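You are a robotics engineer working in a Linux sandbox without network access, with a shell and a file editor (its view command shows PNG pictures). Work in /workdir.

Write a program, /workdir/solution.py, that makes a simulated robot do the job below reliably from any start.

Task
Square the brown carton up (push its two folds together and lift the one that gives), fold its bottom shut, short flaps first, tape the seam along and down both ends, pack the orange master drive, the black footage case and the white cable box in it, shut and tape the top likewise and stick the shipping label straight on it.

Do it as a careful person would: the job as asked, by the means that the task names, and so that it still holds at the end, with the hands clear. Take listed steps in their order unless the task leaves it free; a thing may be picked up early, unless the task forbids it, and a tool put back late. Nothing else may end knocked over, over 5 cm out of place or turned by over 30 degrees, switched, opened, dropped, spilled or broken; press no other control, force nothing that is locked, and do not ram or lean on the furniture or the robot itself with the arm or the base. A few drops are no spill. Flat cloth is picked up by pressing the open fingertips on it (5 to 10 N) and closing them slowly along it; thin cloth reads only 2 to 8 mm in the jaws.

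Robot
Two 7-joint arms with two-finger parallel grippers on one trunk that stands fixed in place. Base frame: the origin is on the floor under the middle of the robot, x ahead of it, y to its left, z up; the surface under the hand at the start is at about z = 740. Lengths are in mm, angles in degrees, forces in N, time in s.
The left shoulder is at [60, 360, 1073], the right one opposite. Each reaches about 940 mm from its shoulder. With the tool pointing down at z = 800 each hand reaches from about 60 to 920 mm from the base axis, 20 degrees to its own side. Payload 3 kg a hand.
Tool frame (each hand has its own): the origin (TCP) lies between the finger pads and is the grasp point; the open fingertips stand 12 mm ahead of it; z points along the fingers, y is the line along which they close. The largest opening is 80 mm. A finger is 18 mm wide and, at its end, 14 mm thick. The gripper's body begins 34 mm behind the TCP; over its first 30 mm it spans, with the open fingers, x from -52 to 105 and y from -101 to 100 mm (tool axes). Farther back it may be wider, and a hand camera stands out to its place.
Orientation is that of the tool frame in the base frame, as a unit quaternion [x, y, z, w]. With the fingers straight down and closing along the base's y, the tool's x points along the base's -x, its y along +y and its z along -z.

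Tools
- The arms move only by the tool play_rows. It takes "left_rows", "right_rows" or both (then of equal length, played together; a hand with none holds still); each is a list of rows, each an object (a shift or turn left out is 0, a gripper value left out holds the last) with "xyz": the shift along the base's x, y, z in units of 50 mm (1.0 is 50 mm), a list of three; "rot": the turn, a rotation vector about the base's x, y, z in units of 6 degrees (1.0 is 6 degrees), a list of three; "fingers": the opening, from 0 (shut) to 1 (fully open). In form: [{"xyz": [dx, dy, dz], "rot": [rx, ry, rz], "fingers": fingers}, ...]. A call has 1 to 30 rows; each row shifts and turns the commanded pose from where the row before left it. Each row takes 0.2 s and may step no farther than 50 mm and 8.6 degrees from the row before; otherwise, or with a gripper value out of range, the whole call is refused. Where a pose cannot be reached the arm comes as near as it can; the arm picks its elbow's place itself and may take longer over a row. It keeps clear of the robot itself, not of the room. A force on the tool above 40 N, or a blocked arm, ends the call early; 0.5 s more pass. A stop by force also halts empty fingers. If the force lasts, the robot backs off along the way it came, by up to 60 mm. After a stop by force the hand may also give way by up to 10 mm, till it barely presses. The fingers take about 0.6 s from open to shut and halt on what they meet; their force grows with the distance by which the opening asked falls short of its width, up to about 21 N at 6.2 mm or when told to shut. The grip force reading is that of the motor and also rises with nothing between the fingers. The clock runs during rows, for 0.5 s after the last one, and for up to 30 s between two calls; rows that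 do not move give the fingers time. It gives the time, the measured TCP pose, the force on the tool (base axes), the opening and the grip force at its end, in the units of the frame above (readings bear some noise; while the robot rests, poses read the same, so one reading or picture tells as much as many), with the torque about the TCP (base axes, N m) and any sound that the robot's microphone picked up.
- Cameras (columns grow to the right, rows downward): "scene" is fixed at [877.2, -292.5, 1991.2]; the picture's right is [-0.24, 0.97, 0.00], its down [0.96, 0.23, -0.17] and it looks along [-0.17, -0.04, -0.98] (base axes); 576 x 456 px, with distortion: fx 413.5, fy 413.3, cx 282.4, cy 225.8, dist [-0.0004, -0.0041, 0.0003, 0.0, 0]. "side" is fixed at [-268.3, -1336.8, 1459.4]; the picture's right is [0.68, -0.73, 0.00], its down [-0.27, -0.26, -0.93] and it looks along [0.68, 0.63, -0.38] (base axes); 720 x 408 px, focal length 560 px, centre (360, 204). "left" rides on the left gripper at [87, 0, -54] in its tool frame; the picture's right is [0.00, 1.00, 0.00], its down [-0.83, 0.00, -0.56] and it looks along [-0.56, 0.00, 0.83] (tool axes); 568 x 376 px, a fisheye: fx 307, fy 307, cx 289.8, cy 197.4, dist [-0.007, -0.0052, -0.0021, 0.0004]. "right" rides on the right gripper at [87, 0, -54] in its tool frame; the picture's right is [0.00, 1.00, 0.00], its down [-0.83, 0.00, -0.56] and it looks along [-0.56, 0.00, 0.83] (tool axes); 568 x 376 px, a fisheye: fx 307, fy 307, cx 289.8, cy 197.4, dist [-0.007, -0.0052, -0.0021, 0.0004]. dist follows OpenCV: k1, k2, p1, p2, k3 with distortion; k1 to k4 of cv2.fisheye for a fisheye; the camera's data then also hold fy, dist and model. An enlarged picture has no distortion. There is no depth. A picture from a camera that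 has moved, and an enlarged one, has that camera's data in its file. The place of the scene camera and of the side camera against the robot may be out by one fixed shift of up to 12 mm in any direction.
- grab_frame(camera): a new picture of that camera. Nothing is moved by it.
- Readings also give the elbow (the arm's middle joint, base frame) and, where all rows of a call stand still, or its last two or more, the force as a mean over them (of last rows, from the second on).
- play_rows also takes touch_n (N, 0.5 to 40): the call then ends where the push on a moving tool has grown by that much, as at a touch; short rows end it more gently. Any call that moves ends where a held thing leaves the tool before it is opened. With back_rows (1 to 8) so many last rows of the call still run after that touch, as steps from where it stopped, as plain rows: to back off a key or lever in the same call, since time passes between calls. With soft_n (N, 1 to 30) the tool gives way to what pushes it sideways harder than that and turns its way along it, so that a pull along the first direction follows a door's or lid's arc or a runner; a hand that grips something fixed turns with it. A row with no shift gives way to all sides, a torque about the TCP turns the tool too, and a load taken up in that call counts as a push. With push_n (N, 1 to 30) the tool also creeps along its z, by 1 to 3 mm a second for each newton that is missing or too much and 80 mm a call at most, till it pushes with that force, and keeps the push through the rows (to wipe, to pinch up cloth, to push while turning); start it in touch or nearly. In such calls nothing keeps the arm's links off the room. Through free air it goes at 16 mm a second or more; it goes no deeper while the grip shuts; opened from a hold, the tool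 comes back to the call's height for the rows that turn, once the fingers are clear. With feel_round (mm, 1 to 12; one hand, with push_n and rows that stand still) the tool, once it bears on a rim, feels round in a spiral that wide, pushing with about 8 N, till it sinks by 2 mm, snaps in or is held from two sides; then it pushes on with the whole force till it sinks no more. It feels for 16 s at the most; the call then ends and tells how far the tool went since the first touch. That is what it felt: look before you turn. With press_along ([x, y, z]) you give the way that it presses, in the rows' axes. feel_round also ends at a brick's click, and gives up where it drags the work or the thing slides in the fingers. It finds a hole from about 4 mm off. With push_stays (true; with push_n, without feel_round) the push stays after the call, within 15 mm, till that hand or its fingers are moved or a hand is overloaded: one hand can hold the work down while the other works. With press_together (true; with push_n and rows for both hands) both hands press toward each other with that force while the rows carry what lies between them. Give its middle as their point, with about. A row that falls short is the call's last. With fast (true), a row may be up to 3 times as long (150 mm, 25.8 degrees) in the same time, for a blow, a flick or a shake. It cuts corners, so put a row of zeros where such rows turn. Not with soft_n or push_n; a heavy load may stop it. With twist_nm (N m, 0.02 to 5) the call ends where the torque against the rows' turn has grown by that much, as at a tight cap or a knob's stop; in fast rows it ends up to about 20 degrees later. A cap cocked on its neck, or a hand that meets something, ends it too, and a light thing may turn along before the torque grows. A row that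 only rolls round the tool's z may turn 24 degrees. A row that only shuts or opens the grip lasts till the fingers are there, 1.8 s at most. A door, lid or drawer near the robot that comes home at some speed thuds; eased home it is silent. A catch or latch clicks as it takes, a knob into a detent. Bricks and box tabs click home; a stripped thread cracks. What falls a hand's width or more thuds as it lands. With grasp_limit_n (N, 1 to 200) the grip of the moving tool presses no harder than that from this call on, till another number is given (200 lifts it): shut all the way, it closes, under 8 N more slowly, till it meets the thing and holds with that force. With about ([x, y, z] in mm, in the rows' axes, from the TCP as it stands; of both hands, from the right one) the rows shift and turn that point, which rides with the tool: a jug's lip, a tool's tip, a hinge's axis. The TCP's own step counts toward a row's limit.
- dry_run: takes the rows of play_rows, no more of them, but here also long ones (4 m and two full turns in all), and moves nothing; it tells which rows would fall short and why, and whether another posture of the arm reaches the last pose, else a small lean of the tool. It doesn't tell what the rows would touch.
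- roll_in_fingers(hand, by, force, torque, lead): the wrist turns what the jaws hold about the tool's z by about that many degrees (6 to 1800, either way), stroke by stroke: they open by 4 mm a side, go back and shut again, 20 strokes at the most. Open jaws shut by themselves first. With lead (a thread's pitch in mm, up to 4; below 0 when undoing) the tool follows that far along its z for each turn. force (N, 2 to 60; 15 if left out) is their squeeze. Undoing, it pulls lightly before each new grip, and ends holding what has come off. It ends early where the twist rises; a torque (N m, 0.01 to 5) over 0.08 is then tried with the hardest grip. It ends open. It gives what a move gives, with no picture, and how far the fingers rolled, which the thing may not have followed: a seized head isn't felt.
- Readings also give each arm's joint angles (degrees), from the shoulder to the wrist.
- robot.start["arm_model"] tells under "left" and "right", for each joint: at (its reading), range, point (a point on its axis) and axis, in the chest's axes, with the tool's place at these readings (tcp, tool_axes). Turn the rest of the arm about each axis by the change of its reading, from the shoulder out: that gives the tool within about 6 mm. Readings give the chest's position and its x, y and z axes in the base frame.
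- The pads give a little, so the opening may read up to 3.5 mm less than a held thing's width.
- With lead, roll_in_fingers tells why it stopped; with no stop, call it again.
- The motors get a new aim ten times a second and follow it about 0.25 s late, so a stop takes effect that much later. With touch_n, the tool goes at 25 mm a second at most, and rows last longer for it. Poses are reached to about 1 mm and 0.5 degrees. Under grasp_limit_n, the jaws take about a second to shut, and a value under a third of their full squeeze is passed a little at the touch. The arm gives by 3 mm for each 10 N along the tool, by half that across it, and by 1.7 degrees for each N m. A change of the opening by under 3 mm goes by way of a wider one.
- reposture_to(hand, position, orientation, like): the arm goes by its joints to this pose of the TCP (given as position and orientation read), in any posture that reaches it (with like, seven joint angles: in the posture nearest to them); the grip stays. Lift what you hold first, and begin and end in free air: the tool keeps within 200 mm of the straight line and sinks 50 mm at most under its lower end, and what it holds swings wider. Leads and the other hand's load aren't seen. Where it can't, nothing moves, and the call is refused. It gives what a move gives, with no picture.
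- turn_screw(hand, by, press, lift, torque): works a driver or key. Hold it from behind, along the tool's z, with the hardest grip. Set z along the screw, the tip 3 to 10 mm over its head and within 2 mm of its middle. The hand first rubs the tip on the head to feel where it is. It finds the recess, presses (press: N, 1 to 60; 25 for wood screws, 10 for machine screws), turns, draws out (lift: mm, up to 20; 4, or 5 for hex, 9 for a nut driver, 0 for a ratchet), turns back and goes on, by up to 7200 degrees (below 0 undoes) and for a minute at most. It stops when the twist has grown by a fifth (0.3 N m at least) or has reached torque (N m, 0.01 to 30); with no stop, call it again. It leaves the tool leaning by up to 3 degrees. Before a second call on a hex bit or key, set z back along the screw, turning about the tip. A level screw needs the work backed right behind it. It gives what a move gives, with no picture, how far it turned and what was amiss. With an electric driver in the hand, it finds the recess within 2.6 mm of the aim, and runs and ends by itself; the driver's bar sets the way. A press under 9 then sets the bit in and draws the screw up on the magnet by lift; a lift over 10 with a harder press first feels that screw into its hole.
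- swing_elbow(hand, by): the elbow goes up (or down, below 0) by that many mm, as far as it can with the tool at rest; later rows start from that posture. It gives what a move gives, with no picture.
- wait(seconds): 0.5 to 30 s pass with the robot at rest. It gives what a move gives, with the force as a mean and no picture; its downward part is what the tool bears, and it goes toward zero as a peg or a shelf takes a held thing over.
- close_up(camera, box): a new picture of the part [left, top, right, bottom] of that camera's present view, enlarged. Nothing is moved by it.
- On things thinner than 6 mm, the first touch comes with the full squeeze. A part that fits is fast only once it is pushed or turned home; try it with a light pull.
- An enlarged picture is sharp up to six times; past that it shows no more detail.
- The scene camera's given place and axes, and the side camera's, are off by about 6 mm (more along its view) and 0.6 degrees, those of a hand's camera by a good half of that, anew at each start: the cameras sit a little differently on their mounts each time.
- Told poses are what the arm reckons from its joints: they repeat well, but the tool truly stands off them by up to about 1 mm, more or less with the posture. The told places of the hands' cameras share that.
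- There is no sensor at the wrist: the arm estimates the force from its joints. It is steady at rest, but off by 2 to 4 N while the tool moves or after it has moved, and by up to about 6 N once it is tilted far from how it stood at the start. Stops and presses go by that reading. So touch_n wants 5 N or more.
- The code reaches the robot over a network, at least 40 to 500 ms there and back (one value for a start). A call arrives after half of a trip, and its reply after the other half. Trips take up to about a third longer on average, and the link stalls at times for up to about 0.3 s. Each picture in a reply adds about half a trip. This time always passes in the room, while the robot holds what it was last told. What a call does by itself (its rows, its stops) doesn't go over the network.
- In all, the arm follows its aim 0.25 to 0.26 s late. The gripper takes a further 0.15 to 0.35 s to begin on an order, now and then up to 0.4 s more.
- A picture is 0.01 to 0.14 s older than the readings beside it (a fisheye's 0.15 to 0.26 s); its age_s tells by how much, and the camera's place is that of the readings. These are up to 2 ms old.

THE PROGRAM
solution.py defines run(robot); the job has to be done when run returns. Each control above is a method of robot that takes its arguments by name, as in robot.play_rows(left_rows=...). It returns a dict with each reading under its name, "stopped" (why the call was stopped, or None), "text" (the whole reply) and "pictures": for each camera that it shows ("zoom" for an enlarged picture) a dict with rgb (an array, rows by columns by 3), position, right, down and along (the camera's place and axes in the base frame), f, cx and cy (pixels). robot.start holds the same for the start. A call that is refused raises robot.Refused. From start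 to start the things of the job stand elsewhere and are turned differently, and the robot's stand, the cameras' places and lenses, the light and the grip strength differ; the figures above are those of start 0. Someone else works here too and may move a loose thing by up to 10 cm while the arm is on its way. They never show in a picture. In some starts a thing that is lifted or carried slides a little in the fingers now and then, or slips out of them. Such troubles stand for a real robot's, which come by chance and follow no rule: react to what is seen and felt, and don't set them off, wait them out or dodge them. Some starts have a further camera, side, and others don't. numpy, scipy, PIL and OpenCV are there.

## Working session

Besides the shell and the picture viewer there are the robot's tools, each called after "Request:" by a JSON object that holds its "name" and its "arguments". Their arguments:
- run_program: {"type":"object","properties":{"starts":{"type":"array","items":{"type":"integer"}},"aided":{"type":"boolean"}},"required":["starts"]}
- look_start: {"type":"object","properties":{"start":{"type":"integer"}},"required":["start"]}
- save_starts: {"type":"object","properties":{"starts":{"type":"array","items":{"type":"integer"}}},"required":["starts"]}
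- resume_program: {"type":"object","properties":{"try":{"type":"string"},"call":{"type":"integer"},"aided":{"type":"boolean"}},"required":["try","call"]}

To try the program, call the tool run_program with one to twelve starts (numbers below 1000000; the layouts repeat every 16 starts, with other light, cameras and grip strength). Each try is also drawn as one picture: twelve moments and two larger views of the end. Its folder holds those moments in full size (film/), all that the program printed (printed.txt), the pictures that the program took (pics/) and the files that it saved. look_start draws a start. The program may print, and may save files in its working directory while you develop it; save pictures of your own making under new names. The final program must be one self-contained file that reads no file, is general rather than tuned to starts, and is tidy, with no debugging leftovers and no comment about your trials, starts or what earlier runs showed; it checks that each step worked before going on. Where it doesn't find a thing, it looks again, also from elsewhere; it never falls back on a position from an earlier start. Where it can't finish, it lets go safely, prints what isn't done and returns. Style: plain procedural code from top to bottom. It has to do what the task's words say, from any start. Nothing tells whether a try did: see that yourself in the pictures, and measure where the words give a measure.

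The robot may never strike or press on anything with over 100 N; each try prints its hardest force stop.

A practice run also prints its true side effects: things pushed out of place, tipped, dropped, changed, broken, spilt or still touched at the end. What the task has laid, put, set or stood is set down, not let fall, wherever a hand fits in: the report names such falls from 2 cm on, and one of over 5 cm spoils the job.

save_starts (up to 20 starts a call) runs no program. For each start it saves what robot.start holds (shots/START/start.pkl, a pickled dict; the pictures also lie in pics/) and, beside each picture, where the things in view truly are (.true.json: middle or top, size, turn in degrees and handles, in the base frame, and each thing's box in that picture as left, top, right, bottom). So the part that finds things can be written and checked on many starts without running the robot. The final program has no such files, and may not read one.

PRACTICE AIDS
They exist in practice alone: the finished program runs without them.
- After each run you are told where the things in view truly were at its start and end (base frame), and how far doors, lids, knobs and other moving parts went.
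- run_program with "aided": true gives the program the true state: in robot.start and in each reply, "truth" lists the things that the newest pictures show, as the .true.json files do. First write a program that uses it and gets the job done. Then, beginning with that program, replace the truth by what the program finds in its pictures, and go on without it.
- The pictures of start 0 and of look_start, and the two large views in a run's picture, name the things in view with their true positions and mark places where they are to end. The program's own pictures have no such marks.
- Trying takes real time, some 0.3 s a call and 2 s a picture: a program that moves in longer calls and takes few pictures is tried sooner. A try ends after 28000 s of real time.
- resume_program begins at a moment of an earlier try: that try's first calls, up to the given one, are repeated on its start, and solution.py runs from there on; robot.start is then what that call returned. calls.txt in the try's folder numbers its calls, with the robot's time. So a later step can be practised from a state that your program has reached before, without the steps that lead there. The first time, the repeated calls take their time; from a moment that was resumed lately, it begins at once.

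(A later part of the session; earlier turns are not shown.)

Request:
{"name": "run_program", "arguments": {"starts": [157,158,159,160,161,162,163,164,165,166,167,168], "aided": true}}

```text
start 157: the program ran to its end; ended at 1102 s after 505 calls; force stops 0; side effects: none; picture: runs/073_start157/film.png
truly, at the start (base frame, mm): brown carton middle [507.0, -236.0, 746.0], turned -9.0 degrees; orange master drive middle [400.0, 0.0, 755.0], turned -88.0 degrees; brown carton inside top [500.0, -280.0, 832.0], turned -9.0 degrees; black footage case middle [496.0, 297.0, 752.0], turned -4.0 degrees; white cable box middle [540.0, 184.0, 760.0], turned -118.0 degrees; shipping label middle [585.0, 40.0, 819.0], turned -90.0 degrees; label feeder middle [611.0, 40.0, 781.0], turned -90.0 degrees; brown carton left bottom flap middle [458.0, -319.0, 753.0], turned to 0.0 degrees (shut 90.0, open 0.0); brown carton left wall middle [472.0, -230.0, 753.0], turned to 2.0 degrees (shut 90.0, open 0.0); brown carton front bottom flap middle [492.0, -329.0, 746.0], turned to 0.0 degrees (shut 90.0, open 0.0); green packing mat middle [495.0, -270.0, 742.0], turned -90.0 degrees; brown carton left top flap middle [486.0, -142.0, 753.0], turned to 0.0 degrees (shut 90.0, open 0.0); brown carton front top flap middle [521.0, -143.0, 746.0], turned to 0.0 degrees (shut 90.0, open 0.0); brown carton back bottom flap middle [660.0, -355.0, 756.0], turned to 0.0 degrees (shut 90.0, open 0.0); brown carton back wall middle [674.0, -262.0, 756.0], turned to 178.0 degrees (shut 90.0, open 0.0); brown carton right bottom flap middle [695.0, -356.0, 749.0], turned to -0.0 degrees (shut 90.0, open 0.0)
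truly, at the end (base frame, mm): brown carton middle [554.0, -367.0, 796.0], turned 180.0 degrees; orange master drive middle [552.0, -294.0, 758.0], turned 180.0 degrees; brown carton inside top [555.0, -281.0, 752.0], turned 180.0 degrees; black footage case middle [550.0, -291.0, 781.0], turned 0.0 degrees; white cable box middle [551.0, -291.0, 809.0], turned 180.0 degrees; shipping label middle [552.0, -236.0, 849.0], turned -90.0 degrees
truly, parts that move: brown carton left bottom flap turns from 90 (shut) to 0 (open) degrees: 0 at the start, 0 to 164.1 on the way, 89.7 at the end; brown carton left wall turns from 90 (shut) to 0 (open) degrees: 2 at the start, 2 to 133.2 on the way, 87.8 at the end; brown carton front bottom flap turns from 90 (shut) to 0 (open) degrees: 0 at the start, -0.4 to 90.3 on the way, 90 at the end; brown carton left top flap turns from 90 (shut) to 0 (open) degrees: 0 at the start, 0 to 163.8 on the way, 90.5 at the end; brown carton front top flap turns from 90 (shut) to 0 (open) degrees: 0 at the start, -0.6 to 90.3 on the way, 90.1 at the end; brown carton back bottom flap turns from 90 (shut) to 0 (open) degrees: 0 at the start, 0 to 90.3 on the way, 90 at the end; brown carton back wall turns from 90 (shut) to 0 (open) degrees: 178 at the start, 46.8 to 178 on the way, 92.2 at the end; brown carton right bottom flap turns from 90 (shut) to 0 (open) degrees: -0 at the start, -0.1 to 164.3 on the way, 89.7 at the end
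Done: the carton is packed, taped and labelled.

start 158: the program ran to its end; ended at 1076 s after 478 calls; force stops 1, the hardest at 52 N; side effects: none; picture: runs/073_start158/film.png
truly, at the start (base frame, mm): brown carton middle [523.0, -182.0, 746.0], turned -91.0 degrees; orange master drive middle [608.0, 162.0, 755.0], turned -114.0 degrees; brown carton inside top [478.0, -182.0, 832.0], turned -91.0 degrees; black footage case middle [418.0, 64.0, 756.0], turned -26.0 degrees; white cable box middle [459.0, 221.0, 760.0], turned -166.0 degrees; shipping label middle [631.0, 41.0, 819.0], turned -91.0 degrees; label feeder middle [657.0, 41.0, 781.0], turned -91.0 degrees; green packing mat middle [536.0, -268.0, 742.0], turned -91.0 degrees; brown carton back wall middle [520.0, -352.0, 756.0], turned to 178.0 degrees (shut 90.0, open 0.0); brown carton left wall middle [523.0, -147.0, 753.0], turned to 2.0 degrees (shut 90.0, open 0.0); brown carton back top flap middle [614.0, -354.0, 756.0], turned to 0.0 degrees (shut 90.0, open 0.0); brown carton front top flap middle [616.0, -184.0, 746.0], turned to 0.0 degrees (shut 90.0, open 0.0); brown carton left top flap middle [613.0, -149.0, 753.0], turned to 0.0 degrees (shut 90.0, open 0.0); brown carton back bottom flap middle [426.0, -351.0, 756.0], turned to 0.0 degrees (shut 90.0, open 0.0); brown carton front bottom flap middle [429.0, -181.0, 746.0], turned to 0.0 degrees (shut 90.0, open 0.0); brown carton left bottom flap middle [433.0, -146.0, 753.0], turned to 0.0 degrees (shut 90.0, open 0.0)
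truly, at the end (base frame, mm): brown carton middle [594.0, -366.0, 796.0], turned -180.0 degrees; orange master drive middle [589.0, -291.0, 758.0], turned -180.0 degrees; brown carton inside top [594.0, -279.0, 752.0], turned -180.0 degrees; black footage case middle [590.0, -291.0, 781.0], turned 1.0 degrees; white cable box middle [591.0, -291.0, 809.0], turned -180.0 degrees; shipping label middle [593.0, -236.0, 849.0], turned -90.0 degrees
truly, parts that move: brown carton back wall turns from 90 (shut) to 0 (open) degrees: 178 at the start, 46.9 to 178 on the way, 92.2 at the end; brown carton left wall turns from 90 (shut) to 0 (open) degrees: 2 at the start, 2 to 133.1 on the way, 87.8 at the end; brown carton back top flap turns from 90 (shut) to 0 (open) degrees: 0 at the start, 0 to 90.3 on the way, 90.1 at the end; brown carton front top flap turns from 90 (shut) to 0 (open) degrees: 0 at the start, -0.3 to 90.3 on the way, 90.1 at the end; brown carton left top flap turns from 90 (shut) to 0 (open) degrees: 0 at the start, 0 to 162.3 on the way, 90.5 at the end; brown carton back bottom flap turns from 90 (shut) to 0 (open) degrees: 0 at the start, 0 to 90.3 on the way, 90 at the end; brown carton front bottom flap turns from 90 (shut) to 0 (open) degrees: 0 at the start, 0 to 90.4 on the way, 90 at the end; brown carton left bottom flap turns from 90 (shut) to 0 (open) degrees: 0 at the start, 0 to 164.8 on the way, 89.7 at the end
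Done: the carton is packed, taped and labelled.

start 159: the program ran to its end; ended at 1166 s after 447 calls; force stops 0; side effects: none; picture: runs/073_start159/film.png
truly, at the start (base frame, mm): brown carton middle [580.0, -135.0, 746.0], turned -90.0 degrees; orange master drive middle [473.0, 257.0, 755.0], turned 100.0 degrees; brown carton inside top [535.0, -135.0, 832.0], turned -90.0 degrees; black footage case middle [466.0, 38.0, 756.0], turned -88.0 degrees; white cable box middle [635.0, 266.0, 760.0], turned -126.0 degrees; shipping label middle [685.0, 90.0, 819.0], turned -90.0 degrees; brown carton back wall middle [580.0, -305.0, 756.0], turned to 178.0 degrees (shut 90.0, open 0.0); brown carton back top flap middle [674.0, -305.0, 756.0], turned to 0.0 degrees (shut 90.0, open 0.0); brown carton right wall middle [580.0, -340.0, 749.0], turned to 2.0 degrees (shut 90.0, open 0.0); brown carton right top flap middle [670.0, -340.0, 749.0], turned to -0.0 degrees (shut 90.0, open 0.0); green packing mat middle [595.0, -220.0, 742.0], turned -90.0 degrees; brown carton back bottom flap middle [486.0, -305.0, 756.0], turned to 0.0 degrees (shut 90.0, open 0.0); brown carton right bottom flap middle [490.0, -340.0, 749.0], turned to -0.0 degrees (shut 90.0, open 0.0); brown carton front top flap middle [674.0, -135.0, 746.0], turned to 0.0 degrees (shut 90.0, open 0.0); brown carton left wall middle [580.0, -100.0, 753.0], turned to 2.0 degrees (shut 90.0, open 0.0); brown carton left top flap middle [670.0, -100.0, 753.0], turned to 0.0 degrees (shut 90.0, open 0.0)
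truly, at the end (base frame, mm): brown carton middle [595.0, -365.0, 796.0], turned -158.0 degrees; orange master drive middle [566.0, -298.0, 758.0], turned 21.0 degrees; brown carton inside top [563.0, -284.0, 752.0], turned -158.0 degrees; black footage case middle [565.0, -296.0, 781.0], turned -158.0 degrees; white cable box middle [565.0, -297.0, 809.0], turned -158.0 degrees; shipping label middle [543.0, -245.0, 849.0], turned -68.0 degrees
truly, parts that move: brown carton back wall turns from 90 (shut) to 0 (open) degrees: 178 at the start, 47.7 to 178 on the way, 92.2 at the end; brown carton back top flap turns from 90 (shut) to 0 (open) degrees: 0 at the start, 0 to 90.3 on the way, 90.1 at the end; brown carton right wall turns from 90 (shut) to 0 (open) degrees: 2 at the start, 2 to 132.3 on the way, 87.8 at the end; brown carton right top flap turns from 90 (shut) to 0 (open) degrees: -0 at the start, -0 to 161.7 on the way, 92.9 at the end; brown carton back bottom flap turns from 90 (shut) to 0 (open) degrees: 0 at the start, 0 to 90.3 on the way, 90 at the end; brown carton right bottom flap turns from 90 (shut) to 0 (open) degrees: -0 at the start, -0 to 163.6 on the way, 89.7 at the end; brown carton front top flap turns from 90 (shut) to 0 (open) degrees: 0 at the start, -0.4 to 90.4 on the way, 90.2 at the end; brown carton left wall turns from 90 (shut) to 0 (open) degrees: 2 at the start, 2 to 132.3 on the way, 87.8 at the end
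Done: the carton is packed, taped and labelled.

start 160: the program ran to its end; ended at 1058 s after 462 calls; force stops 0; side effects: none; picture: runs/073_start160/film.png
truly, at the start (base frame, mm): brown carton middle [622.0, -117.0, 746.0], turned -90.0 degrees; orange master drive middle [541.0, 68.0, 755.0], turned -88.0 degrees; brown carton inside top [577.0, -117.0, 832.0], turned -90.0 degrees; black footage case middle [659.0, 233.0, 756.0], turned -94.0 degrees; white cable box middle [515.0, 262.0, 760.0], turned 151.0 degrees; shipping label middle [726.0, 108.0, 819.0], turned -90.0 degrees; brown carton back bottom flap middle [528.0, -287.0, 756.0], turned to 0.0 degrees (shut 90.0, open 0.0); brown carton right bottom flap middle [532.0, -322.0, 749.0], turned to -0.0 degrees (shut 90.0, open 0.0); brown carton back wall middle [622.0, -287.0, 756.0], turned to 178.0 degrees (shut 90.0, open 0.0); brown carton front bottom flap middle [528.0, -117.0, 746.0], turned to 0.0 degrees (shut 90.0, open 0.0); brown carton left bottom flap middle [532.0, -82.0, 753.0], turned to 0.0 degrees (shut 90.0, open 0.0); brown carton right wall middle [622.0, -322.0, 749.0], turned to 2.0 degrees (shut 90.0, open 0.0); green packing mat middle [637.0, -202.0, 742.0], turned -90.0 degrees; label feeder middle [752.0, 108.0, 781.0], turned -90.0 degrees; brown carton left wall middle [622.0, -82.0, 753.0], turned to 2.0 degrees (shut 90.0, open 0.0); brown carton back top flap middle [716.0, -287.0, 756.0], turned to 0.0 degrees (shut 90.0, open 0.0)
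truly, at the end (base frame, mm): brown carton middle [616.0, -353.0, 796.0], turned -165.0 degrees; orange master drive middle [595.0, -283.0, 758.0], turned -165.0 degrees; brown carton inside top [595.0, -269.0, 752.0], turned -165.0 degrees; black footage case middle [596.0, -281.0, 781.0], turned -166.0 degrees; white cable box middle [595.0, -282.0, 809.0], turned -166.0 degrees; shipping label middle [580.0, -227.0, 849.0], turned -75.0 degrees
truly, parts that move: brown carton back bottom flap turns from 90 (shut) to 0 (open) degrees: 0 at the start, 0 to 90.3 on the way, 90 at the end; brown carton right bottom flap turns from 90 (shut) to 0 (open) degrees: -0 at the start, -0 to 164 on the way, 89.7 at the end; brown carton back wall turns from 90 (shut) to 0 (open) degrees: 178 at the start, 46.4 to 178 on the way, 92.2 at the end; brown carton front bottom flap turns from 90 (shut) to 0 (open) degrees: 0 at the start, -0.2 to 90.3 on the way, 90 at the end; brown carton left bottom flap turns from 90 (shut) to 0 (open) degrees: 0 at the start, 0 to 163.2 on the way, 89.7 at the end; brown carton right wall turns from 90 (shut) to 0 (open) degrees: 2 at the start, 2 to 133.6 on the way, 87.8 at the end; brown carton left wall turns from 90 (shut) to 0 (open) degrees: 2 at the start, 2 to 133.6 on the way, 87.8 at the end; brown carton back top flap turns from 90 (shut) to 0 (open) degrees: 0 at the start, 0 to 90.3 on the way, 90.1 at the end
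Done: the carton is packed, taped and labelled.

start 161: the program ran to its end; ended at 1107 s after 567 calls; force stops 0; side effects: none; picture: runs/073_start161/film.png
truly, at the start (base frame, mm): brown carton middle [495.0, -250.0, 746.0], turned -14.0 degrees; orange master drive middle [476.0, -9.0, 755.0], turned -83.0 degrees; brown carton inside top [485.0, -293.0, 832.0], turned -14.0 degrees; black footage case middle [528.0, 154.0, 756.0], turned -98.0 degrees; white cable box middle [438.0, 287.0, 756.0], turned 83.0 degrees; shipping label middle [585.0, 40.0, 819.0], turned -90.0 degrees; label feeder middle [611.0, 40.0, 781.0], turned -90.0 degrees; brown carton back bottom flap middle [638.0, -382.0, 756.0], turned to 0.0 degrees (shut 90.0, open 0.0); brown carton front bottom flap middle [473.0, -341.0, 746.0], turned to 0.0 degrees (shut 90.0, open 0.0); brown carton left bottom flap middle [440.0, -329.0, 753.0], turned to 0.0 degrees (shut 90.0, open 0.0); green packing mat middle [495.0, -270.0, 742.0], turned -90.0 degrees; brown carton back wall middle [660.0, -291.0, 756.0], turned to 178.0 degrees (shut 90.0, open 0.0); brown carton left wall middle [461.0, -242.0, 753.0], turned to 2.0 degrees (shut 90.0, open 0.0); red tape gun middle [504.0, -616.0, 773.0], turned 10.0 degrees; brown carton left top flap middle [483.0, -154.0, 753.0], turned to 0.0 degrees (shut 90.0, open 0.0); brown carton back top flap middle [683.0, -200.0, 756.0], turned to 0.0 degrees (shut 90.0, open 0.0)
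truly, at the end (base frame, mm): brown carton middle [494.0, -417.0, 796.0], turned -158.0 degrees; brown carton inside top [462.0, -336.0, 752.0], turned -158.0 degrees; white cable box middle [463.0, -348.0, 809.0], turned 22.0 degrees; shipping label middle [585.0, 40.0, 819.0], turned -90.0 degrees
truly, parts that move: brown carton back bottom flap turns from 90 (shut) to 0 (open) degrees: 0 at the start, 0 to 90.3 on the way, 90 at the end; brown carton front bottom flap turns from 90 (shut) to 0 (open) degrees: 0 at the start, -0.2 to 90.3 on the way, 90 at the end; brown carton left bottom flap turns from 90 (shut) to 0 (open) degrees: 0 at the start, 0 to 160.6 on the way, 89.7 at the end; brown carton back wall turns from 90 (shut) to 0 (open) degrees: 178 at the start, 45.3 to 178 on the way, 92.2 at the end; brown carton left wall turns from 90 (shut) to 0 (open) degrees: 2 at the start, 2 to 134.7 on the way, 87.8 at the end; brown carton left top flap turns from 90 (shut) to 0 (open) degrees: 0 at the start, 0 to 162.4 on the way, 89.6 at the end; brown carton back top flap turns from 90 (shut) to 0 (open) degrees: 0 at the start, 0 to 88.8 on the way, 47.4 at the end; brown carton front top flap turns from 90 (shut) to 0 (open) degrees: 0 at the start, -0.5 to 88.7 on the way, 47.3 at the end
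An attempt to tape the bottom failed: the tape does not run along the seam and down both ends
An attempt to tape the top failed: it found no way there; nothing moved
An attempt to tape the top failed: it found no way there; nothing moved
An attempt to tape the top failed: it found no way there; nothing moved
An attempt to tape the top failed: it found no way there; nothing moved
An attempt to tape the top failed: it found no way there; nothing moved
An attempt to tape the top failed: it found no way there; nothing moved
Not done: tape the top; stick the label on

start 162: the program ran to its end; ended at 951 s after 447 calls; force stops 0; side effects: none; picture: runs/073_start162/film.png
truly, at the start (base frame, mm): brown carton middle [580.0, -185.0, 746.0], turned -90.0 degrees; orange master drive middle [479.0, 10.0, 755.0], turned -115.0 degrees; brown carton inside top [535.0, -185.0, 832.0], turned -90.0 degrees; black footage case middle [448.0, 135.0, 756.0], turned 100.0 degrees; white cable box middle [568.0, 217.0, 759.0], turned 79.0 degrees; shipping label middle [685.0, 40.0, 819.0], turned -90.0 degrees; brown carton back bottom flap middle [486.0, -355.0, 756.0], turned to 0.0 degrees (shut 90.0, open 0.0); brown carton back wall middle [580.0, -355.0, 756.0], turned to 178.0 degrees (shut 90.0, open 0.0); green packing mat middle [595.0, -270.0, 742.0], turned -90.0 degrees; brown carton front bottom flap middle [486.0, -185.0, 746.0], turned to 0.0 degrees (shut 90.0, open 0.0); brown carton left bottom flap middle [490.0, -150.0, 753.0], turned to 0.0 degrees (shut 90.0, open 0.0); brown carton back top flap middle [674.0, -355.0, 756.0], turned to 0.0 degrees (shut 90.0, open 0.0); label feeder middle [711.0, 40.0, 781.0], turned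 -90.0 degrees; brown carton left wall middle [580.0, -150.0, 753.0], turned to 2.0 degrees (shut 90.0, open 0.0); brown carton front top flap middle [674.0, -185.0, 746.0], turned to 0.0 degrees (shut 90.0, open 0.0); brown carton left top flap middle [670.0, -150.0, 753.0], turned to 0.0 degrees (shut 90.0, open 0.0)
truly, at the end (base frame, mm): brown carton middle [595.0, -365.0, 796.0], turned -158.0 degrees; orange master drive middle [567.0, -297.0, 758.0], turned -158.0 degrees; brown carton inside top [563.0, -284.0, 752.0], turned -158.0 degrees; black footage case middle [568.0, -296.0, 781.0], turned 22.0 degrees; white cable box middle [567.0, -298.0, 809.0], turned 21.0 degrees; shipping label middle [543.0, -244.0, 849.0], turned -68.0 degrees
truly, parts that move: brown carton back bottom flap turns from 90 (shut) to 0 (open) degrees: 0 at the start, 0 to 90.3 on the way, 90 at the end; brown carton back wall turns from 90 (shut) to 0 (open) degrees: 178 at the start, 45.6 to 178 on the way, 92.2 at the end; brown carton front bottom flap turns from 90 (shut) to 0 (open) degrees: 0 at the start, 0 to 90.3 on the way, 90 at the end; brown carton left bottom flap turns from 90 (shut) to 0 (open) degrees: 0 at the start, 0 to 165 on the way, 89.7 at the end; brown carton back top flap turns from 90 (shut) to 0 (open) degrees: 0 at the start, 0 to 90.3 on the way, 90.2 at the end; brown carton left wall turns from 90 (shut) to 0 (open) degrees: 2 at the start, 2 to 134.4 on the way, 87.8 at the end; brown carton front top flap turns from 90 (shut) to 0 (open) degrees: 0 at the start, -0.5 to 90.3 on the way, 90.2 at the end; brown carton left top flap turns from 90 (shut) to 0 (open) degrees: 0 at the start, 0 to 164.3 on the way, 91.3 at the end
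Done: the carton is packed, taped and labelled.

start 163: the program ran to its end; ended at 1288 s after 546 calls; force stops 0; side effects: none; picture: runs/073_start163/film.png
truly, at the start (base frame, mm): brown carton middle [492.0, -159.0, 746.0], turned -11.0 degrees; orange master drive middle [450.0, 100.0, 755.0], turned -88.0 degrees; brown carton inside top [484.0, -203.0, 832.0], turned -11.0 degrees; black footage case middle [576.0, 404.0, 752.0], turned 28.0 degrees; white cable box middle [407.0, 177.0, 760.0], turned -81.0 degrees; shipping label middle [635.0, 140.0, 819.0], turned -90.0 degrees; label feeder middle [661.0, 140.0, 781.0], turned -90.0 degrees; brown carton left bottom flap middle [441.0, -241.0, 753.0], turned to 0.0 degrees (shut 90.0, open 0.0); brown carton front bottom flap middle [475.0, -251.0, 746.0], turned to 0.0 degrees (shut 90.0, open 0.0); brown carton left wall middle [458.0, -152.0, 753.0], turned to 2.0 degrees (shut 90.0, open 0.0); green packing mat middle [545.0, -170.0, 742.0], turned -90.0 degrees; brown carton back bottom flap middle [642.0, -283.0, 756.0], turned to 0.0 degrees (shut 90.0, open 0.0); brown carton back wall middle [659.0, -190.0, 756.0], turned to 178.0 degrees (shut 90.0, open 0.0); brown carton left top flap middle [474.0, -64.0, 753.0], turned to 0.0 degrees (shut 90.0, open 0.0); brown carton right bottom flap middle [677.0, -285.0, 749.0], turned to -0.0 degrees (shut 90.0, open 0.0); brown carton front top flap middle [510.0, -67.0, 746.0], turned to 0.0 degrees (shut 90.0, open 0.0)
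truly, at the end (base frame, mm): brown carton middle [592.0, -367.0, 796.0], turned 179.0 degrees; orange master drive middle [592.0, -293.0, 758.0], turned 180.0 degrees; brown carton inside top [593.0, -280.0, 752.0], turned 179.0 degrees; black footage case middle [592.0, -293.0, 781.0], turned -1.0 degrees; white cable box middle [592.0, -293.0, 809.0], turned 179.0 degrees; shipping label middle [592.0, -238.0, 849.0], turned -90.0 degrees
truly, parts that move: brown carton left bottom flap turns from 90 (shut) to 0 (open) degrees: 0 at the start, 0 to 162 on the way, 89.7 at the end; brown carton front bottom flap turns from 90 (shut) to 0 (open) degrees: 0 at the start, -0.3 to 90.3 on the way, 90 at the end; brown carton left wall turns from 90 (shut) to 0 (open) degrees: 2 at the start, 2 to 132.6 on the way, 87.8 at the end; brown carton back bottom flap turns from 90 (shut) to 0 (open) degrees: 0 at the start, 0 to 90.3 on the way, 90 at the end; brown carton back wall turns from 90 (shut) to 0 (open) degrees: 178 at the start, 47.4 to 178 on the way, 92.2 at the end; brown carton left top flap turns from 90 (shut) to 0 (open) degrees: 0 at the start, 0 to 162 on the way, 92.8 at the end; brown carton right bottom flap turns from 90 (shut) to 0 (open) degrees: -0 at the start, -0.1 to 164.7 on the way, 89.7 at the end; brown carton front top flap turns from 90 (shut) to 0 (open) degrees: 0 at the start, -0.4 to 90.4 on the way, 90.1 at the end
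An attempt to pack the orange master drive failed: the orange master drive is not in the hand
Done: the carton is packed, taped and labelled.

start 164: the program ran to its end; ended at 1128 s after 477 calls; force stops 0; side effects: none; picture: runs/073_start164/film.png
truly, at the start (base frame, mm): brown carton middle [656.0, -181.0, 746.0], turned -90.0 degrees; orange master drive middle [583.0, 24.0, 755.0], turned 96.0 degrees; brown carton inside top [611.0, -181.0, 832.0], turned -90.0 degrees; black footage case middle [567.0, 122.0, 756.0], turned -46.0 degrees; white cable box middle [644.0, 314.0, 758.0], turned 171.0 degrees; shipping label middle [785.0, 90.0, 819.0], turned -90.0 degrees; brown carton front bottom flap middle [562.0, -181.0, 746.0], turned to 0.0 degrees (shut 90.0, open 0.0); brown carton left bottom flap middle [566.0, -146.0, 753.0], turned to 0.0 degrees (shut 90.0, open 0.0); brown carton back bottom flap middle [562.0, -351.0, 756.0], turned to 0.0 degrees (shut 90.0, open 0.0); brown carton right bottom flap middle [566.0, -386.0, 749.0], turned to -0.0 degrees (shut 90.0, open 0.0); brown carton left wall middle [656.0, -146.0, 753.0], turned to 2.0 degrees (shut 90.0, open 0.0); brown carton back wall middle [656.0, -351.0, 756.0], turned to 178.0 degrees (shut 90.0, open 0.0); green packing mat middle [695.0, -220.0, 742.0], turned -90.0 degrees; brown carton right wall middle [656.0, -386.0, 749.0], turned to 2.0 degrees (shut 90.0, open 0.0); brown carton left top flap middle [746.0, -146.0, 753.0], turned to 0.0 degrees (shut 90.0, open 0.0); brown carton front top flap middle [750.0, -181.0, 746.0], turned to 0.0 degrees (shut 90.0, open 0.0)
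truly, at the end (base frame, mm): brown carton middle [630.0, -345.0, 796.0], turned -170.0 degrees; orange master drive middle [615.0, -272.0, 758.0], turned 9.0 degrees; brown carton inside top [615.0, -259.0, 752.0], turned -170.0 degrees; black footage case middle [616.0, -273.0, 781.0], turned 9.0 degrees; white cable box middle [616.0, -273.0, 809.0], turned -169.0 degrees; shipping label middle [602.0, -217.0, 849.0], turned -80.0 degrees
truly, parts that move: brown carton front bottom flap turns from 90 (shut) to 0 (open) degrees: 0 at the start, -0.2 to 90.4 on the way, 90 at the end; brown carton left bottom flap turns from 90 (shut) to 0 (open) degrees: 0 at the start, 0 to 162.1 on the way, 89.7 at the end; brown carton back bottom flap turns from 90 (shut) to 0 (open) degrees: 0 at the start, 0 to 90.3 on the way, 90 at the end; brown carton right bottom flap turns from 90 (shut) to 0 (open) degrees: -0 at the start, -0 to 162.7 on the way, 89.7 at the end; brown carton left wall turns from 90 (shut) to 0 (open) degrees: 2 at the start, 2 to 132.7 on the way, 87.8 at the end; brown carton back wall turns from 90 (shut) to 0 (open) degrees: 178 at the start, 47.3 to 178 on the way, 92.2 at the end; brown carton right wall turns from 90 (shut) to 0 (open) degrees: 2 at the start, 2 to 132.7 on the way, 87.8 at the end; brown carton left top flap turns from 90 (shut) to 0 (open) degrees: 0 at the start, 0 to 162.2 on the way, 93.7 at the end
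Done: the carton is packed, taped and labelled.

start 165: the program ran to its end; ended at 1091 s after 487 calls; force stops 0; side effects: none; picture: runs/073_start165/film.png
truly, at the start (base frame, mm): brown carton middle [530.0, -135.0, 746.0], turned -90.0 degrees; orange master drive middle [577.0, 264.0, 755.0], turned 50.0 degrees; brown carton inside top [485.0, -135.0, 832.0], turned -90.0 degrees; black footage case middle [445.0, 135.0, 756.0], turned -93.0 degrees; white cable box middle [432.0, 239.0, 760.0], turned -86.0 degrees; shipping label middle [635.0, 90.0, 819.0], turned -90.0 degrees; label feeder middle [661.0, 90.0, 781.0], turned -90.0 degrees; brown carton back bottom flap middle [436.0, -305.0, 756.0], turned to 0.0 degrees (shut 90.0, open 0.0); brown carton back wall middle [530.0, -305.0, 756.0], turned to 178.0 degrees (shut 90.0, open 0.0); green packing mat middle [545.0, -220.0, 742.0], turned -90.0 degrees; brown carton front bottom flap middle [436.0, -135.0, 746.0], turned to 0.0 degrees (shut 90.0, open 0.0); brown carton right bottom flap middle [440.0, -340.0, 749.0], turned to -0.0 degrees (shut 90.0, open 0.0); brown carton left bottom flap middle [440.0, -100.0, 753.0], turned to 0.0 degrees (shut 90.0, open 0.0); brown carton right wall middle [530.0, -340.0, 749.0], turned to 2.0 degrees (shut 90.0, open 0.0); brown carton left wall middle [530.0, -100.0, 753.0], turned to 2.0 degrees (shut 90.0, open 0.0); brown carton back top flap middle [624.0, -305.0, 756.0], turned to 0.0 degrees (shut 90.0, open 0.0)
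truly, at the end (base frame, mm): brown carton middle [592.0, -367.0, 796.0], turned 180.0 degrees; white cable box middle [591.0, -293.0, 809.0], turned -180.0 degrees; shipping label middle [591.0, -236.0, 849.0], turned -91.0 degrees
truly, parts that move: brown carton back bottom flap turns from 90 (shut) to 0 (open) degrees: 0 at the start, 0 to 90.3 on the way, 90 at the end; brown carton back wall turns from 90 (shut) to 0 (open) degrees: 178 at the start, 47.5 to 178 on the way, 92.2 at the end; brown carton front bottom flap turns from 90 (shut) to 0 (open) degrees: 0 at the start, 0 to 90.3 on the way, 90 at the end; brown carton right bottom flap turns from 90 (shut) to 0 (open) degrees: -0 at the start, -0 to 162.2 on the way, 89.7 at the end; brown carton left bottom flap turns from 90 (shut) to 0 (open) degrees: 0 at the start, 0 to 164.7 on the way, 89.7 at the end; brown carton right wall turns from 90 (shut) to 0 (open) degrees: 2 at the start, 2 to 132.5 on the way, 87.8 at the end; brown carton left wall turns from 90 (shut) to 0 (open) degrees: 2 at the start, 2 to 132.5 on the way, 87.8 at the end; brown carton back top flap turns from 90 (shut) to 0 (open) degrees: 0 at the start, 0 to 90.3 on the way, 90.1 at the end
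An attempt to tape the top failed: stopped in row 3 (right hand): the held thing left the tool; the commanded pose is now the measured one
Done: the carton is packed, taped and labelled.

start 166: the program ran to its end; ended at 1041 s after 498 calls; force stops 0; side effects: none; picture: runs/073_start166/film.png
truly, at the start (base frame, mm): brown carton middle [622.0, -134.0, 746.0], turned -91.0 degrees; orange master drive middle [555.0, 32.0, 755.0], turned 92.0 degrees; brown carton inside top [577.0, -134.0, 832.0], turned -91.0 degrees; black footage case middle [680.0, 229.0, 756.0], turned 10.0 degrees; white cable box middle [571.0, 170.0, 760.0], turned 35.0 degrees; shipping label middle [730.0, 89.0, 819.0], turned -91.0 degrees; brown carton back bottom flap middle [526.0, -303.0, 756.0], turned to 0.0 degrees (shut 90.0, open 0.0); brown carton back wall middle [620.0, -304.0, 756.0], turned to 178.0 degrees (shut 90.0, open 0.0); brown carton right bottom flap middle [529.0, -338.0, 749.0], turned to -0.0 degrees (shut 90.0, open 0.0); brown carton right wall middle [619.0, -339.0, 749.0], turned to 2.0 degrees (shut 90.0, open 0.0); green packing mat middle [636.0, -219.0, 742.0], turned -91.0 degrees; brown carton back top flap middle [714.0, -305.0, 756.0], turned to 0.0 degrees (shut 90.0, open 0.0); brown carton front bottom flap middle [528.0, -133.0, 746.0], turned to 0.0 degrees (shut 90.0, open 0.0); brown carton left bottom flap middle [532.0, -98.0, 753.0], turned to 0.0 degrees (shut 90.0, open 0.0); brown carton left wall middle [622.0, -99.0, 753.0], turned to 2.0 degrees (shut 90.0, open 0.0); brown carton front top flap middle [716.0, -135.0, 746.0], turned to 0.0 degrees (shut 90.0, open 0.0)
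truly, at the end (base frame, mm): brown carton middle [617.0, -351.0, 796.0], turned -165.0 degrees; white cable box middle [596.0, -280.0, 809.0], turned 15.0 degrees; shipping label middle [582.0, -225.0, 849.0], turned -75.0 degrees
truly, parts that move: brown carton back bottom flap turns from 90 (shut) to 0 (open) degrees: 0 at the start, 0 to 90.3 on the way, 90 at the end; brown carton back wall turns from 90 (shut) to 0 (open) degrees: 178 at the start, 47.6 to 178 on the way, 92.2 at the end; brown carton right bottom flap turns from 90 (shut) to 0 (open) degrees: -0 at the start, -0 to 164.4 on the way, 89.7 at the end; brown carton right wall turns from 90 (shut) to 0 (open) degrees: 2 at the start, 2 to 132.4 on the way, 87.8 at the end; brown carton back top flap turns from 90 (shut) to 0 (open) degrees: 0 at the start, 0 to 90.3 on the way, 90 at the end; brown carton front bottom flap turns from 90 (shut) to 0 (open) degrees: 0 at the start, -0.1 to 90.3 on the way, 90 at the end; brown carton left bottom flap turns from 90 (shut) to 0 (open) degrees: 0 at the start, 0 to 161.8 on the way, 89.7 at the end; brown carton left wall turns from 90 (shut) to 0 (open) degrees: 2 at the start, 2 to 132.4 on the way, 87.8 at the end
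An attempt to tape the top failed: it found no way there; nothing moved
Done: the carton is packed, taped and labelled.

start 167: the program ran to its end; ended at 1174 s after 567 calls; force stops 1, the hardest at 41 N; side effects: none; picture: runs/073_start167/film.png
truly, at the start (base frame, mm): brown carton middle [530.0, -235.0, 746.0], turned -90.0 degrees; orange master drive middle [450.0, -50.0, 755.0], turned -88.0 degrees; brown carton inside top [485.0, -235.0, 832.0], turned -90.0 degrees; black footage case middle [477.0, 217.0, 752.0], turned -116.0 degrees; white cable box middle [441.0, 42.0, 760.0], turned -112.0 degrees; shipping label middle [635.0, -10.0, 819.0], turned -90.0 degrees; brown carton back wall middle [530.0, -405.0, 756.0], turned to 178.0 degrees (shut 90.0, open 0.0); label feeder middle [661.0, -10.0, 781.0], turned -90.0 degrees; brown carton back bottom flap middle [436.0, -405.0, 756.0], turned to 0.0 degrees (shut 90.0, open 0.0); brown carton back top flap middle [624.0, -405.0, 756.0], turned to 0.0 degrees (shut 90.0, open 0.0); green packing mat middle [545.0, -320.0, 742.0], turned -90.0 degrees; brown carton front bottom flap middle [436.0, -235.0, 746.0], turned to 0.0 degrees (shut 90.0, open 0.0); red tape gun middle [554.0, -666.0, 773.0], turned 10.0 degrees; brown carton front top flap middle [624.0, -235.0, 746.0], turned to 0.0 degrees (shut 90.0, open 0.0); brown carton left bottom flap middle [440.0, -200.0, 753.0], turned to 0.0 degrees (shut 90.0, open 0.0); brown carton left wall middle [530.0, -200.0, 753.0], turned to 2.0 degrees (shut 90.0, open 0.0)
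truly, at the end (base frame, mm): brown carton middle [596.0, -382.0, 796.0], turned 179.0 degrees; orange master drive middle [595.0, -308.0, 758.0], turned 179.0 degrees; black footage case middle [596.0, -307.0, 781.0], turned 179.0 degrees; white cable box middle [596.0, -307.0, 809.0], turned 179.0 degrees; shipping label middle [593.0, -252.0, 849.0], turned -90.0 degrees
truly, parts that move: brown carton back wall turns from 90 (shut) to 0 (open) degrees: 178 at the start, 46.8 to 178 on the way, 92.2 at the end; brown carton back bottom flap turns from 90 (shut) to 0 (open) degrees: 0 at the start, 0 to 90.3 on the way, 90 at the end; brown carton back top flap turns from 90 (shut) to 0 (open) degrees: 0 at the start, 0 to 90.3 on the way, 90.2 at the end; brown carton front bottom flap turns from 90 (shut) to 0 (open) degrees: 0 at the start, -0.4 to 90.3 on the way, 90 at the end; brown carton front top flap turns from 90 (shut) to 0 (open) degrees: 0 at the start, -0.6 to 90.3 on the way, 90.1 at the end; brown carton left bottom flap turns from 90 (shut) to 0 (open) degrees: 0 at the start, 0 to 161.9 on the way, 89.7 at the end; brown carton left wall turns from 90 (shut) to 0 (open) degrees: 2 at the start, 2 to 133.2 on the way, 87.8 at the end; brown carton left top flap turns from 90 (shut) to 0 (open) degrees: 0 at the start, 0 to 163.4 on the way, 91.3 at the end
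An attempt to square the carton up failed: stopped in row 5 (left hand): the force on the tool passed its limit at 41 N (the readings are from after the stop); the commanded pose is now the measured one
An attempt to pack the orange master drive failed: stopped in row 9 (left hand): the held thing left the tool; the commanded pose is now the measured one
An attempt to pack the orange master drive failed: stopped in row 11 (left hand): the held thing left the tool; the commanded pose is now the measured one
An attempt to pack the orange master drive failed: stopped in row 1 (left hand): the held thing left the tool; the commanded pose is now the measured one
Done: the carton is packed, taped and labelled.

start 168: the program ran to its end; ended at 1127 s after 464 calls; force stops 0; side effects: none; picture: runs/073_start168/film.png
truly, at the start (base frame, mm): brown carton middle [580.0, -85.0, 746.0], turned -90.0 degrees; orange master drive middle [551.0, 86.0, 755.0], turned -73.0 degrees; brown carton inside top [535.0, -85.0, 832.0], turned -90.0 degrees; black footage case middle [429.0, 150.0, 756.0], turned 177.0 degrees; white cable box middle [518.0, 364.0, 758.0], turned -146.0 degrees; shipping label middle [685.0, 140.0, 819.0], turned -90.0 degrees; brown carton back wall middle [580.0, -255.0, 756.0], turned to 178.0 degrees (shut 90.0, open 0.0); brown carton back bottom flap middle [486.0, -255.0, 756.0], turned to 0.0 degrees (shut 90.0, open 0.0); green packing mat middle [595.0, -170.0, 742.0], turned -90.0 degrees; brown carton right wall middle [580.0, -290.0, 749.0], turned to 2.0 degrees (shut 90.0, open 0.0); brown carton right bottom flap middle [490.0, -290.0, 749.0], turned to -0.0 degrees (shut 90.0, open 0.0); brown carton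 front bottom flap middle [486.0, -85.0, 746.0], turned to 0.0 degrees (shut 90.0, open 0.0); brown carton left wall middle [580.0, -50.0, 753.0], turned to 2.0 degrees (shut 90.0, open 0.0); brown carton left bottom flap middle [490.0, -50.0, 753.0], turned to 0.0 degrees (shut 90.0, open 0.0); brown carton back top flap middle [674.0, -255.0, 756.0], turned to 0.0 degrees (shut 90.0, open 0.0); brown carton right top flap middle [670.0, -290.0, 749.0], turned to -0.0 degrees (shut 90.0, open 0.0)
truly, at the end (base frame, mm): brown carton middle [593.0, -366.0, 796.0], turned -158.0 degrees; orange master drive middle [562.0, -298.0, 758.0], turned -158.0 degrees; brown carton inside top [560.0, -286.0, 752.0], turned -158.0 degrees; black footage case middle [563.0, -298.0, 781.0], turned -158.0 degrees; white cable box middle [564.0, -298.0, 809.0], turned -158.0 degrees; shipping label middle [541.0, -248.0, 849.0], turned -68.0 degrees
truly, parts that move: brown carton back wall turns from 90 (shut) to 0 (open) degrees: 178 at the start, 46.4 to 178 on the way, 92.2 at the end; brown carton back bottom flap turns from 90 (shut) to 0 (open) degrees: 0 at the start, 0 to 90.3 on the way, 90 at the end; brown carton right wall turns from 90 (shut) to 0 (open) degrees: 2 at the start, 2 to 133.6 on the way, 87.8 at the end; brown carton right bottom flap turns from 90 (shut) to 0 (open) degrees: -0 at the start, -0 to 163.5 on the way, 89.7 at the end; brown carton front bottom flap turns from 90 (shut) to 0 (open) degrees: 0 at the start, -0.2 to 90.4 on the way, 90 at the end; brown carton left wall turns from 90 (shut) to 0 (open) degrees: 2 at the start, 2 to 133.6 on the way, 87.8 at the end; brown carton left bottom flap turns from 90 (shut) to 0 (open)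 degrees: 0 at the start, 0 to 163.3 on the way, 89.7 at the end; brown carton back top flap turns from 90 (shut) to 0 (open) degrees: 0 at the start, 0 to 90.4 on the way, 90.1 at the end
Done: the carton is packed, taped and labelled.
```

```bash
cd /workdir && cat tools/sum.sh; tools/sum.sh 073 | grep -v "'row 1'}\|STOP stopped in row 1 \|FLIP" | cut -c1-250 | head -90
```

```text
#!/bin/bash
# sum.sh [run number] [extra grep]: troubles and last step of each start of a run
cd /workdir; n=${1:-$(ls runs | sort -V | tail -1 | cut -d_ -f1)}
for d in $(ls -d runs/${n}_* | sort -V); do echo "## $d $(grep '^==' $d/log.txt | tail -1)"; grep -E "STOP|CRASH|RETRY|extra \{'[^h]|thud|crack${2:+|$2}" $d/log.txt | cut -c1-210; done; date +%T
## runs/073_start157 == 11 stick the label on [call 442] t=968.9 real=1541
## runs/073_start158 == 11 stick the label on [call 415] t=940.2 real=1497
   [394] STOP stopped in row 7 (right hand): the held thing left the tool; the commanded pose is now the measured one
   [397] STOP stopped in row 5 (right hand): the force on the tool passed its limit at 52 N (the readings are from after the stop); th
## runs/073_start159 == 11 stick the label on [call 400] t=1052.2 real=1597
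## runs/073_start160 == 11 stick the label on [call 415] t=956.9 real=1519
## runs/073_start161 == 10 tape the top [call 490] t=1008.9 real=1579
RETRY [223] Unfinished('the tape does not run along the seam and down both ends') require:120 < tape_seam:1380 < succeeds:1699
RETRY [493] Refused('it found no way there; nothing moved') _answer:53 < call:67 < call:110 < reposture:218 < run_tape:1288 < tape_seam:1378 < succeeds:1699
RETRY [505] Refused('it found no way there; nothing moved') _answer:53 < call:67 < call:110 < reposture:218 < run_tape:1288 < tape_seam:1378 < succeeds:1699
RETRY [517] Refused('it found no way there; nothing moved') _answer:53 < call:67 < call:110 < reposture:218 < run_tape:1288 < tape_seam:1378 < succeeds:1699
RETRY [529] Refused('it found no way there; nothing moved') _answer:53 < call:67 < call:110 < reposture:218 < run_tape:1288 < tape_seam:1378 < succeeds:1699
RETRY [541] Refused('it found no way there; nothing moved') _answer:53 < call:67 < call:110 < reposture:218 < run_tape:1288 < tape_seam:1378 < succeeds:1699
RETRY [553] Refused('it found no way there; nothing moved') _answer:53 < call:67 < call:110 < reposture:218 < run_tape:1288 < tape_seam:1378 < succeeds:1699
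## runs/073_start162 == 11 stick the label on [call 400] t=860.8 real=1405
## runs/073_start163 == 11 stick the label on [call 483] t=1140.3 real=1746
RETRY [260] Unfinished('the orange master drive is not in the hand') require:120 < grasp:271 < carry_item:1425 < pack_item:1561 < succeeds:1699
## runs/073_start164 == 11 stick the label on [call 430] t=1024.5 real=1612
## runs/073_start165 == 11 stick the label on [call 424] t=953.8 real=1502
   [384] extra {'heard': 'thud'}
   [385] STOP stopped in row 3 (right hand): the held thing left the tool; the commanded pose is now the measured one
RETRY [385] Unfinished('stopped in row 3 (right hand): the held thing left the tool; the commanded pose is now the measured one') require:120 < move:193 < go:201 < put_back:285 < run_tape:1343 < tape_seam:1378 
## runs/073_start166 == 11 stick the label on [call 450] t=950.9 real=1537
RETRY [423] Refused('it found no way there; nothing moved') _answer:53 < call:67 < call:110 < reposture:218 < put_back:284 < run_tape:1343 < tape_seam:1378 < succeeds:1699
## runs/073_start167 == 11 stick the label on [call 504] t=1042.2 real=1656
   [30] STOP stopped in row 5 (left hand): the force on the tool passed its limit at 41 N (the readings are from after the stop); the
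RETRY [30] Unfinished('stopped in row 5 (left hand): the force on the tool passed its limit at 41 N (the readings are from after the stop); the commanded pose is now the measured one') require:120 < move:193 < 
   [249] STOP stopped in row 9 (left hand): the held thing left the tool; the commanded pose is now the measured one
RETRY [249] Unfinished('stopped in row 9 (left hand): the held thing left the tool; the commanded pose is now the measured one') require:120 < move:193 < go:201 < carry_item:1427 < move_item_aside:1487 < pack_i
   [270] extra {'heard': 'thud'}
   [270] STOP stopped in row 11 (left hand): the held thing left the tool; the commanded pose is now the measured one
RETRY [270] Unfinished('stopped in row 11 (left hand): the held thing left the tool; the commanded pose is now the measured one') require:120 < move:193 < go:201 < carry_item:1427 < move_item_aside:1487 < pack_
   [291] extra {'heard': 'thud'}
RETRY [294] Unfinished('stopped in row 1 (left hand): the held thing left the tool; the commanded pose is now the measured one') require:120 < move:193 < go:201 < carry_item:1432 < move_item_aside:1487 < pack_i
## runs/073_start168 == 11 stick the label on [call 417] t=1021.7 real=1575
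05:44:19
```

```bash
cd /workdir && sed -n '/^== 4 /,/^== 5 /p' runs/073_start161/log.txt | cut -c1-210 | head -70; sed -n '/^== 10 /,$p' runs/073_start161/log.txt | cut -c1-260 | head -14
```

```text
== 4 tape the bottom [call 166] t=348.9 real=463
[167] carton 590.3,-274.4,15.1,2.8 c0.26,0.25 yaw 15.0 
[173] held |l 518,-291,947 d-0,-1,8 F1,1,16 o75 q55,42,2,82,-34,35,60 bb90 bt3 fb90 lb90 rb90 rw88 
[179] grasp |r 482,-640,768 F-1,2,-0 o22 bb90 bt3 fb90 lb90 rb90 
[183] pressed 7 |l 518,-291,947 d-1,-1,8 F-1,0,15 o75 q55,42,2,82,-34,35,61 |r 751,-237,1063 d2,-0,1 e1.3 F3,-1,-7 o23 q-22,53,24,67,63,101,66 bb90 fb90 lb90 rb90 rw88 rip1
[186] free |r 647,-265,1105 F-0,-2,-6 o22 bb90 fb90 lb90 rb90 rip2
[188] mid |r 606,-276,1117 d0,-0,4 e1.4 F1,-2,7 o24 bb90 fb90 lb90 rb90 rip5
[190] side |l 571,-203,947 d0,-1,8 F-0,1,13 o76 q18,41,34,94,-15,29,-23 |r 606,-276,1117 d0,-1,4 e1.4 F0,-1,7 o24 q-36,23,25,105,65,106,39 bb90 fb90 lb90 rb90 rw88 rip5
[192] top reach 169.3 |r 477,-310,1118 d0,0,3 e1.1 F1,-0,5 o24 q-42,5,21,128,62,115,29 bb90 fb90 lb90 rb90 rw88 rip10
[194] near |l 571,-203,947 d0,-2,8 F-1,0,15 o76 q18,41,34,94,-15,28,-23 |r 284,-362,927 F-1,-2,-5 o22 q-49,13,10,152,37,101,-89 bb90 fb90 lb90 rb90 rw88 rip11
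[195] down 8 34  |r 290,-361,926 d6,1,0 F-3,-2,-7 o22 bb90 fb90 lb90 rb90 rw88 rip11
[196] down 8 34  |r 292,-360,893 d8,2,0 F-5,-2,-5 o22 bb90 fb90 lb90 rb90 rw88 rip11
heard rrrrrrrrrrr
   [197] extra {'heard': 'snap, rip'}
   [199] extra {'heard': 'snap'}
rips 1 snaps 2
[212] carton 590.0,-269.8,15.4,2.9 c0.27,0.23 yaw 15.0 
   tape end -1 -0.03 along 0.14
   tape end 1 0.40
RETRY [223] Unfinished('the tape does not run along the seam and down both ends') require:120 < tape_seam:1380 < succeeds:1699
[223] then |l 150,740,1120 F-1,0,2 o76 q-76,-30,-0,141,-0,69,-2 |r 734,-230,1083 F-1,1,-1 q6,25,6,83,-3,73,-153 bb90 fb90 lb90 rb90 rw88 
[234] carton 589.9,-269.8,15.4,2.9 c0.27,0.23 yaw 15.0 
   tape end -1 -0.02 along 0.13
   tape end 1 0.40
[254] held |l 519,-286,948 d0,-1,8 F3,-0,16 o76 q55,41,2,83,-34,35,61 bb90 fb90 lb90 rb90 rw88 
[260] grasp |r 482,-645,768 F-2,3,-0 o22 bb90 fb90 lb90 rb90 
[264] pressed 7 |l 518,-287,947 d-0,-1,8 F1,0,16 o76 q55,41,2,84,-34,35,61 |r 748,-232,1061 e1.5 F2,-1,-7 o23 q-22,53,24,68,63,101,66 bb90 fb90 lb90 rb90 rw88 rip1
[267] free |r 644,-260,1104 d-2,-0,-1 F-0,-1,-5 o22 bb90 fb90 lb90 rb90 rip2
[269] mid |r 604,-271,1118 d-1,-0,4 e1.4 F1,-0,6 o24 bb90 fb90 lb90 rb90 rip5
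[271] side |l 570,-198,947 d0,-0,8 F-0,1,16 o76 q18,40,33,95,-14,28,-24 |r 604,-271,1118 d-2,-1,4 e1.1 F0,-2,7 o24 q-36,23,26,106,66,106,39 bb90 fb90 lb90 rb90 rw88 rip5
[273] top reach 169.5 |r 475,-305,1118 d-2,1,3 e0.9 F1,-1,6 o24 q-42,4,21,129,63,115,29 bb90 fb90 lb90 rb90 rw88 rip10
[275] near |l 570,-198,947 d0,-1,8 F-0,-1,15 o76 q18,40,33,95,-14,28,-24 |r 282,-359,927 d-2,0,-1 F-1,-2,-4 o22 q-48,13,10,152,37,101,-88 bb90 fb90 lb90 rb90 rw88 rip11
[276] down 9 33  |r 289,-357,925 d5,3,-0 F-3,-2,-5 o22 bb90 fb90 lb90 rb90 rw88 rip11
[277] down 9 33 rip, rip |r 292,-357,892 d8,3,-0 F-5,-3,-4 o22 bb90 fb90 lb90 rb90 rw88 rip13
heard rrrrrrrrrrrrr
[279] cut 45 wall -13.7 |r 370,-335,1032 F-5,-2,-7 o22 bb90 fb90 lb90 rb90 rw88 
   [280] extra {'heard': 'snap'}
[280] cut 38 wall -13.7 |r 389,-330,1043 F-6,-3,-4 o23 bb90 fb90 lb90 rb90 rw88 
rips 0 snaps 1
[295] carton 589.9,-268.6,16.0,2.7 c0.27,0.24 yaw 16.0 
   tape end -1 0.29 along 0.12
   tape end 1 0.40
== 5 turn the carton over [call 306] t=651.9 real=1029
== 10 tape the top [call 490] t=1008.9 real=1579
[491] carton 459.1,-338.6,21.9,-1.4 c0.25,0.25 yaw -158.0 or:1,-12,758/0 wh:0,-10,809/0 
RETRY [493] Refused('it found no way there; nothing moved') _answer:53 < call:67 < call:110 < reposture:218 < run_tape:1288 < tape_seam:1378 < succeeds:1699
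[493] then |l 440,540,1120 F-2,1,2 o76 q-49,-26,21,136,10,68,-8 |r 150,-740,1120 F0,1,-1 q-76,-30,-1,141,-1,69,-1  
[503] carton 458.9,-338.7,22.0,-1.4 c0.25,0.25 yaw -158.0 wh:0,-10,809/0 
RETRY [505] Refused('it found no way there; nothing moved') _answer:53 < call:67 < call:110 < reposture:218 < run_tape:1288 < tape_seam:1378 < succeeds:1699
[505] then |l 440,540,1120 F-1,-0,2 o76 q-48,-26,20,136,9,68,-9 |r 150,-740,1120 F0,1,-1 q-76,-30,-0,141,-0,69,-1  
[515] carton 459.1,-338.5,21.9,-1.2 c0.25,0.25 yaw -158.0 wh:0,-10,809/0 
RETRY [517] Refused('it found no way there; nothing moved') _answer:53 < call:67 < call:110 < reposture:218 < run_tape:1288 < tape_seam:1378 < succeeds:1699
[517] then |l 440,540,1120 F-1,-1,3 o76 q-50,-26,21,136,10,69,-9 |r 150,-740,1120 F-1,2,0 q-76,-30,-0,141,-0,69,-2  
[527] carton 459.1,-338.5,21.9,-1.3 c0.25,0.25 yaw -158.0 wh:0,-10,809/0 
RETRY [529] Refused('it found no way there; nothing moved') _answer:53 < call:67 < call:110 < reposture:218 < run_tape:1288 < tape_seam:1378 < succeeds:1699
[529] then |l 439,541,1120 F-1,-0,2 o76 q-49,-26,21,136,10,69,-9 |r 151,-740,1120 F-2,2,-0 q-75,-30,-1,141,-1,69,-1  
[539] carton 459.1,-338.5,21.9,-1.2 c0.25,0.25 yaw -158.0 wh:0,-10,809/0 
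```

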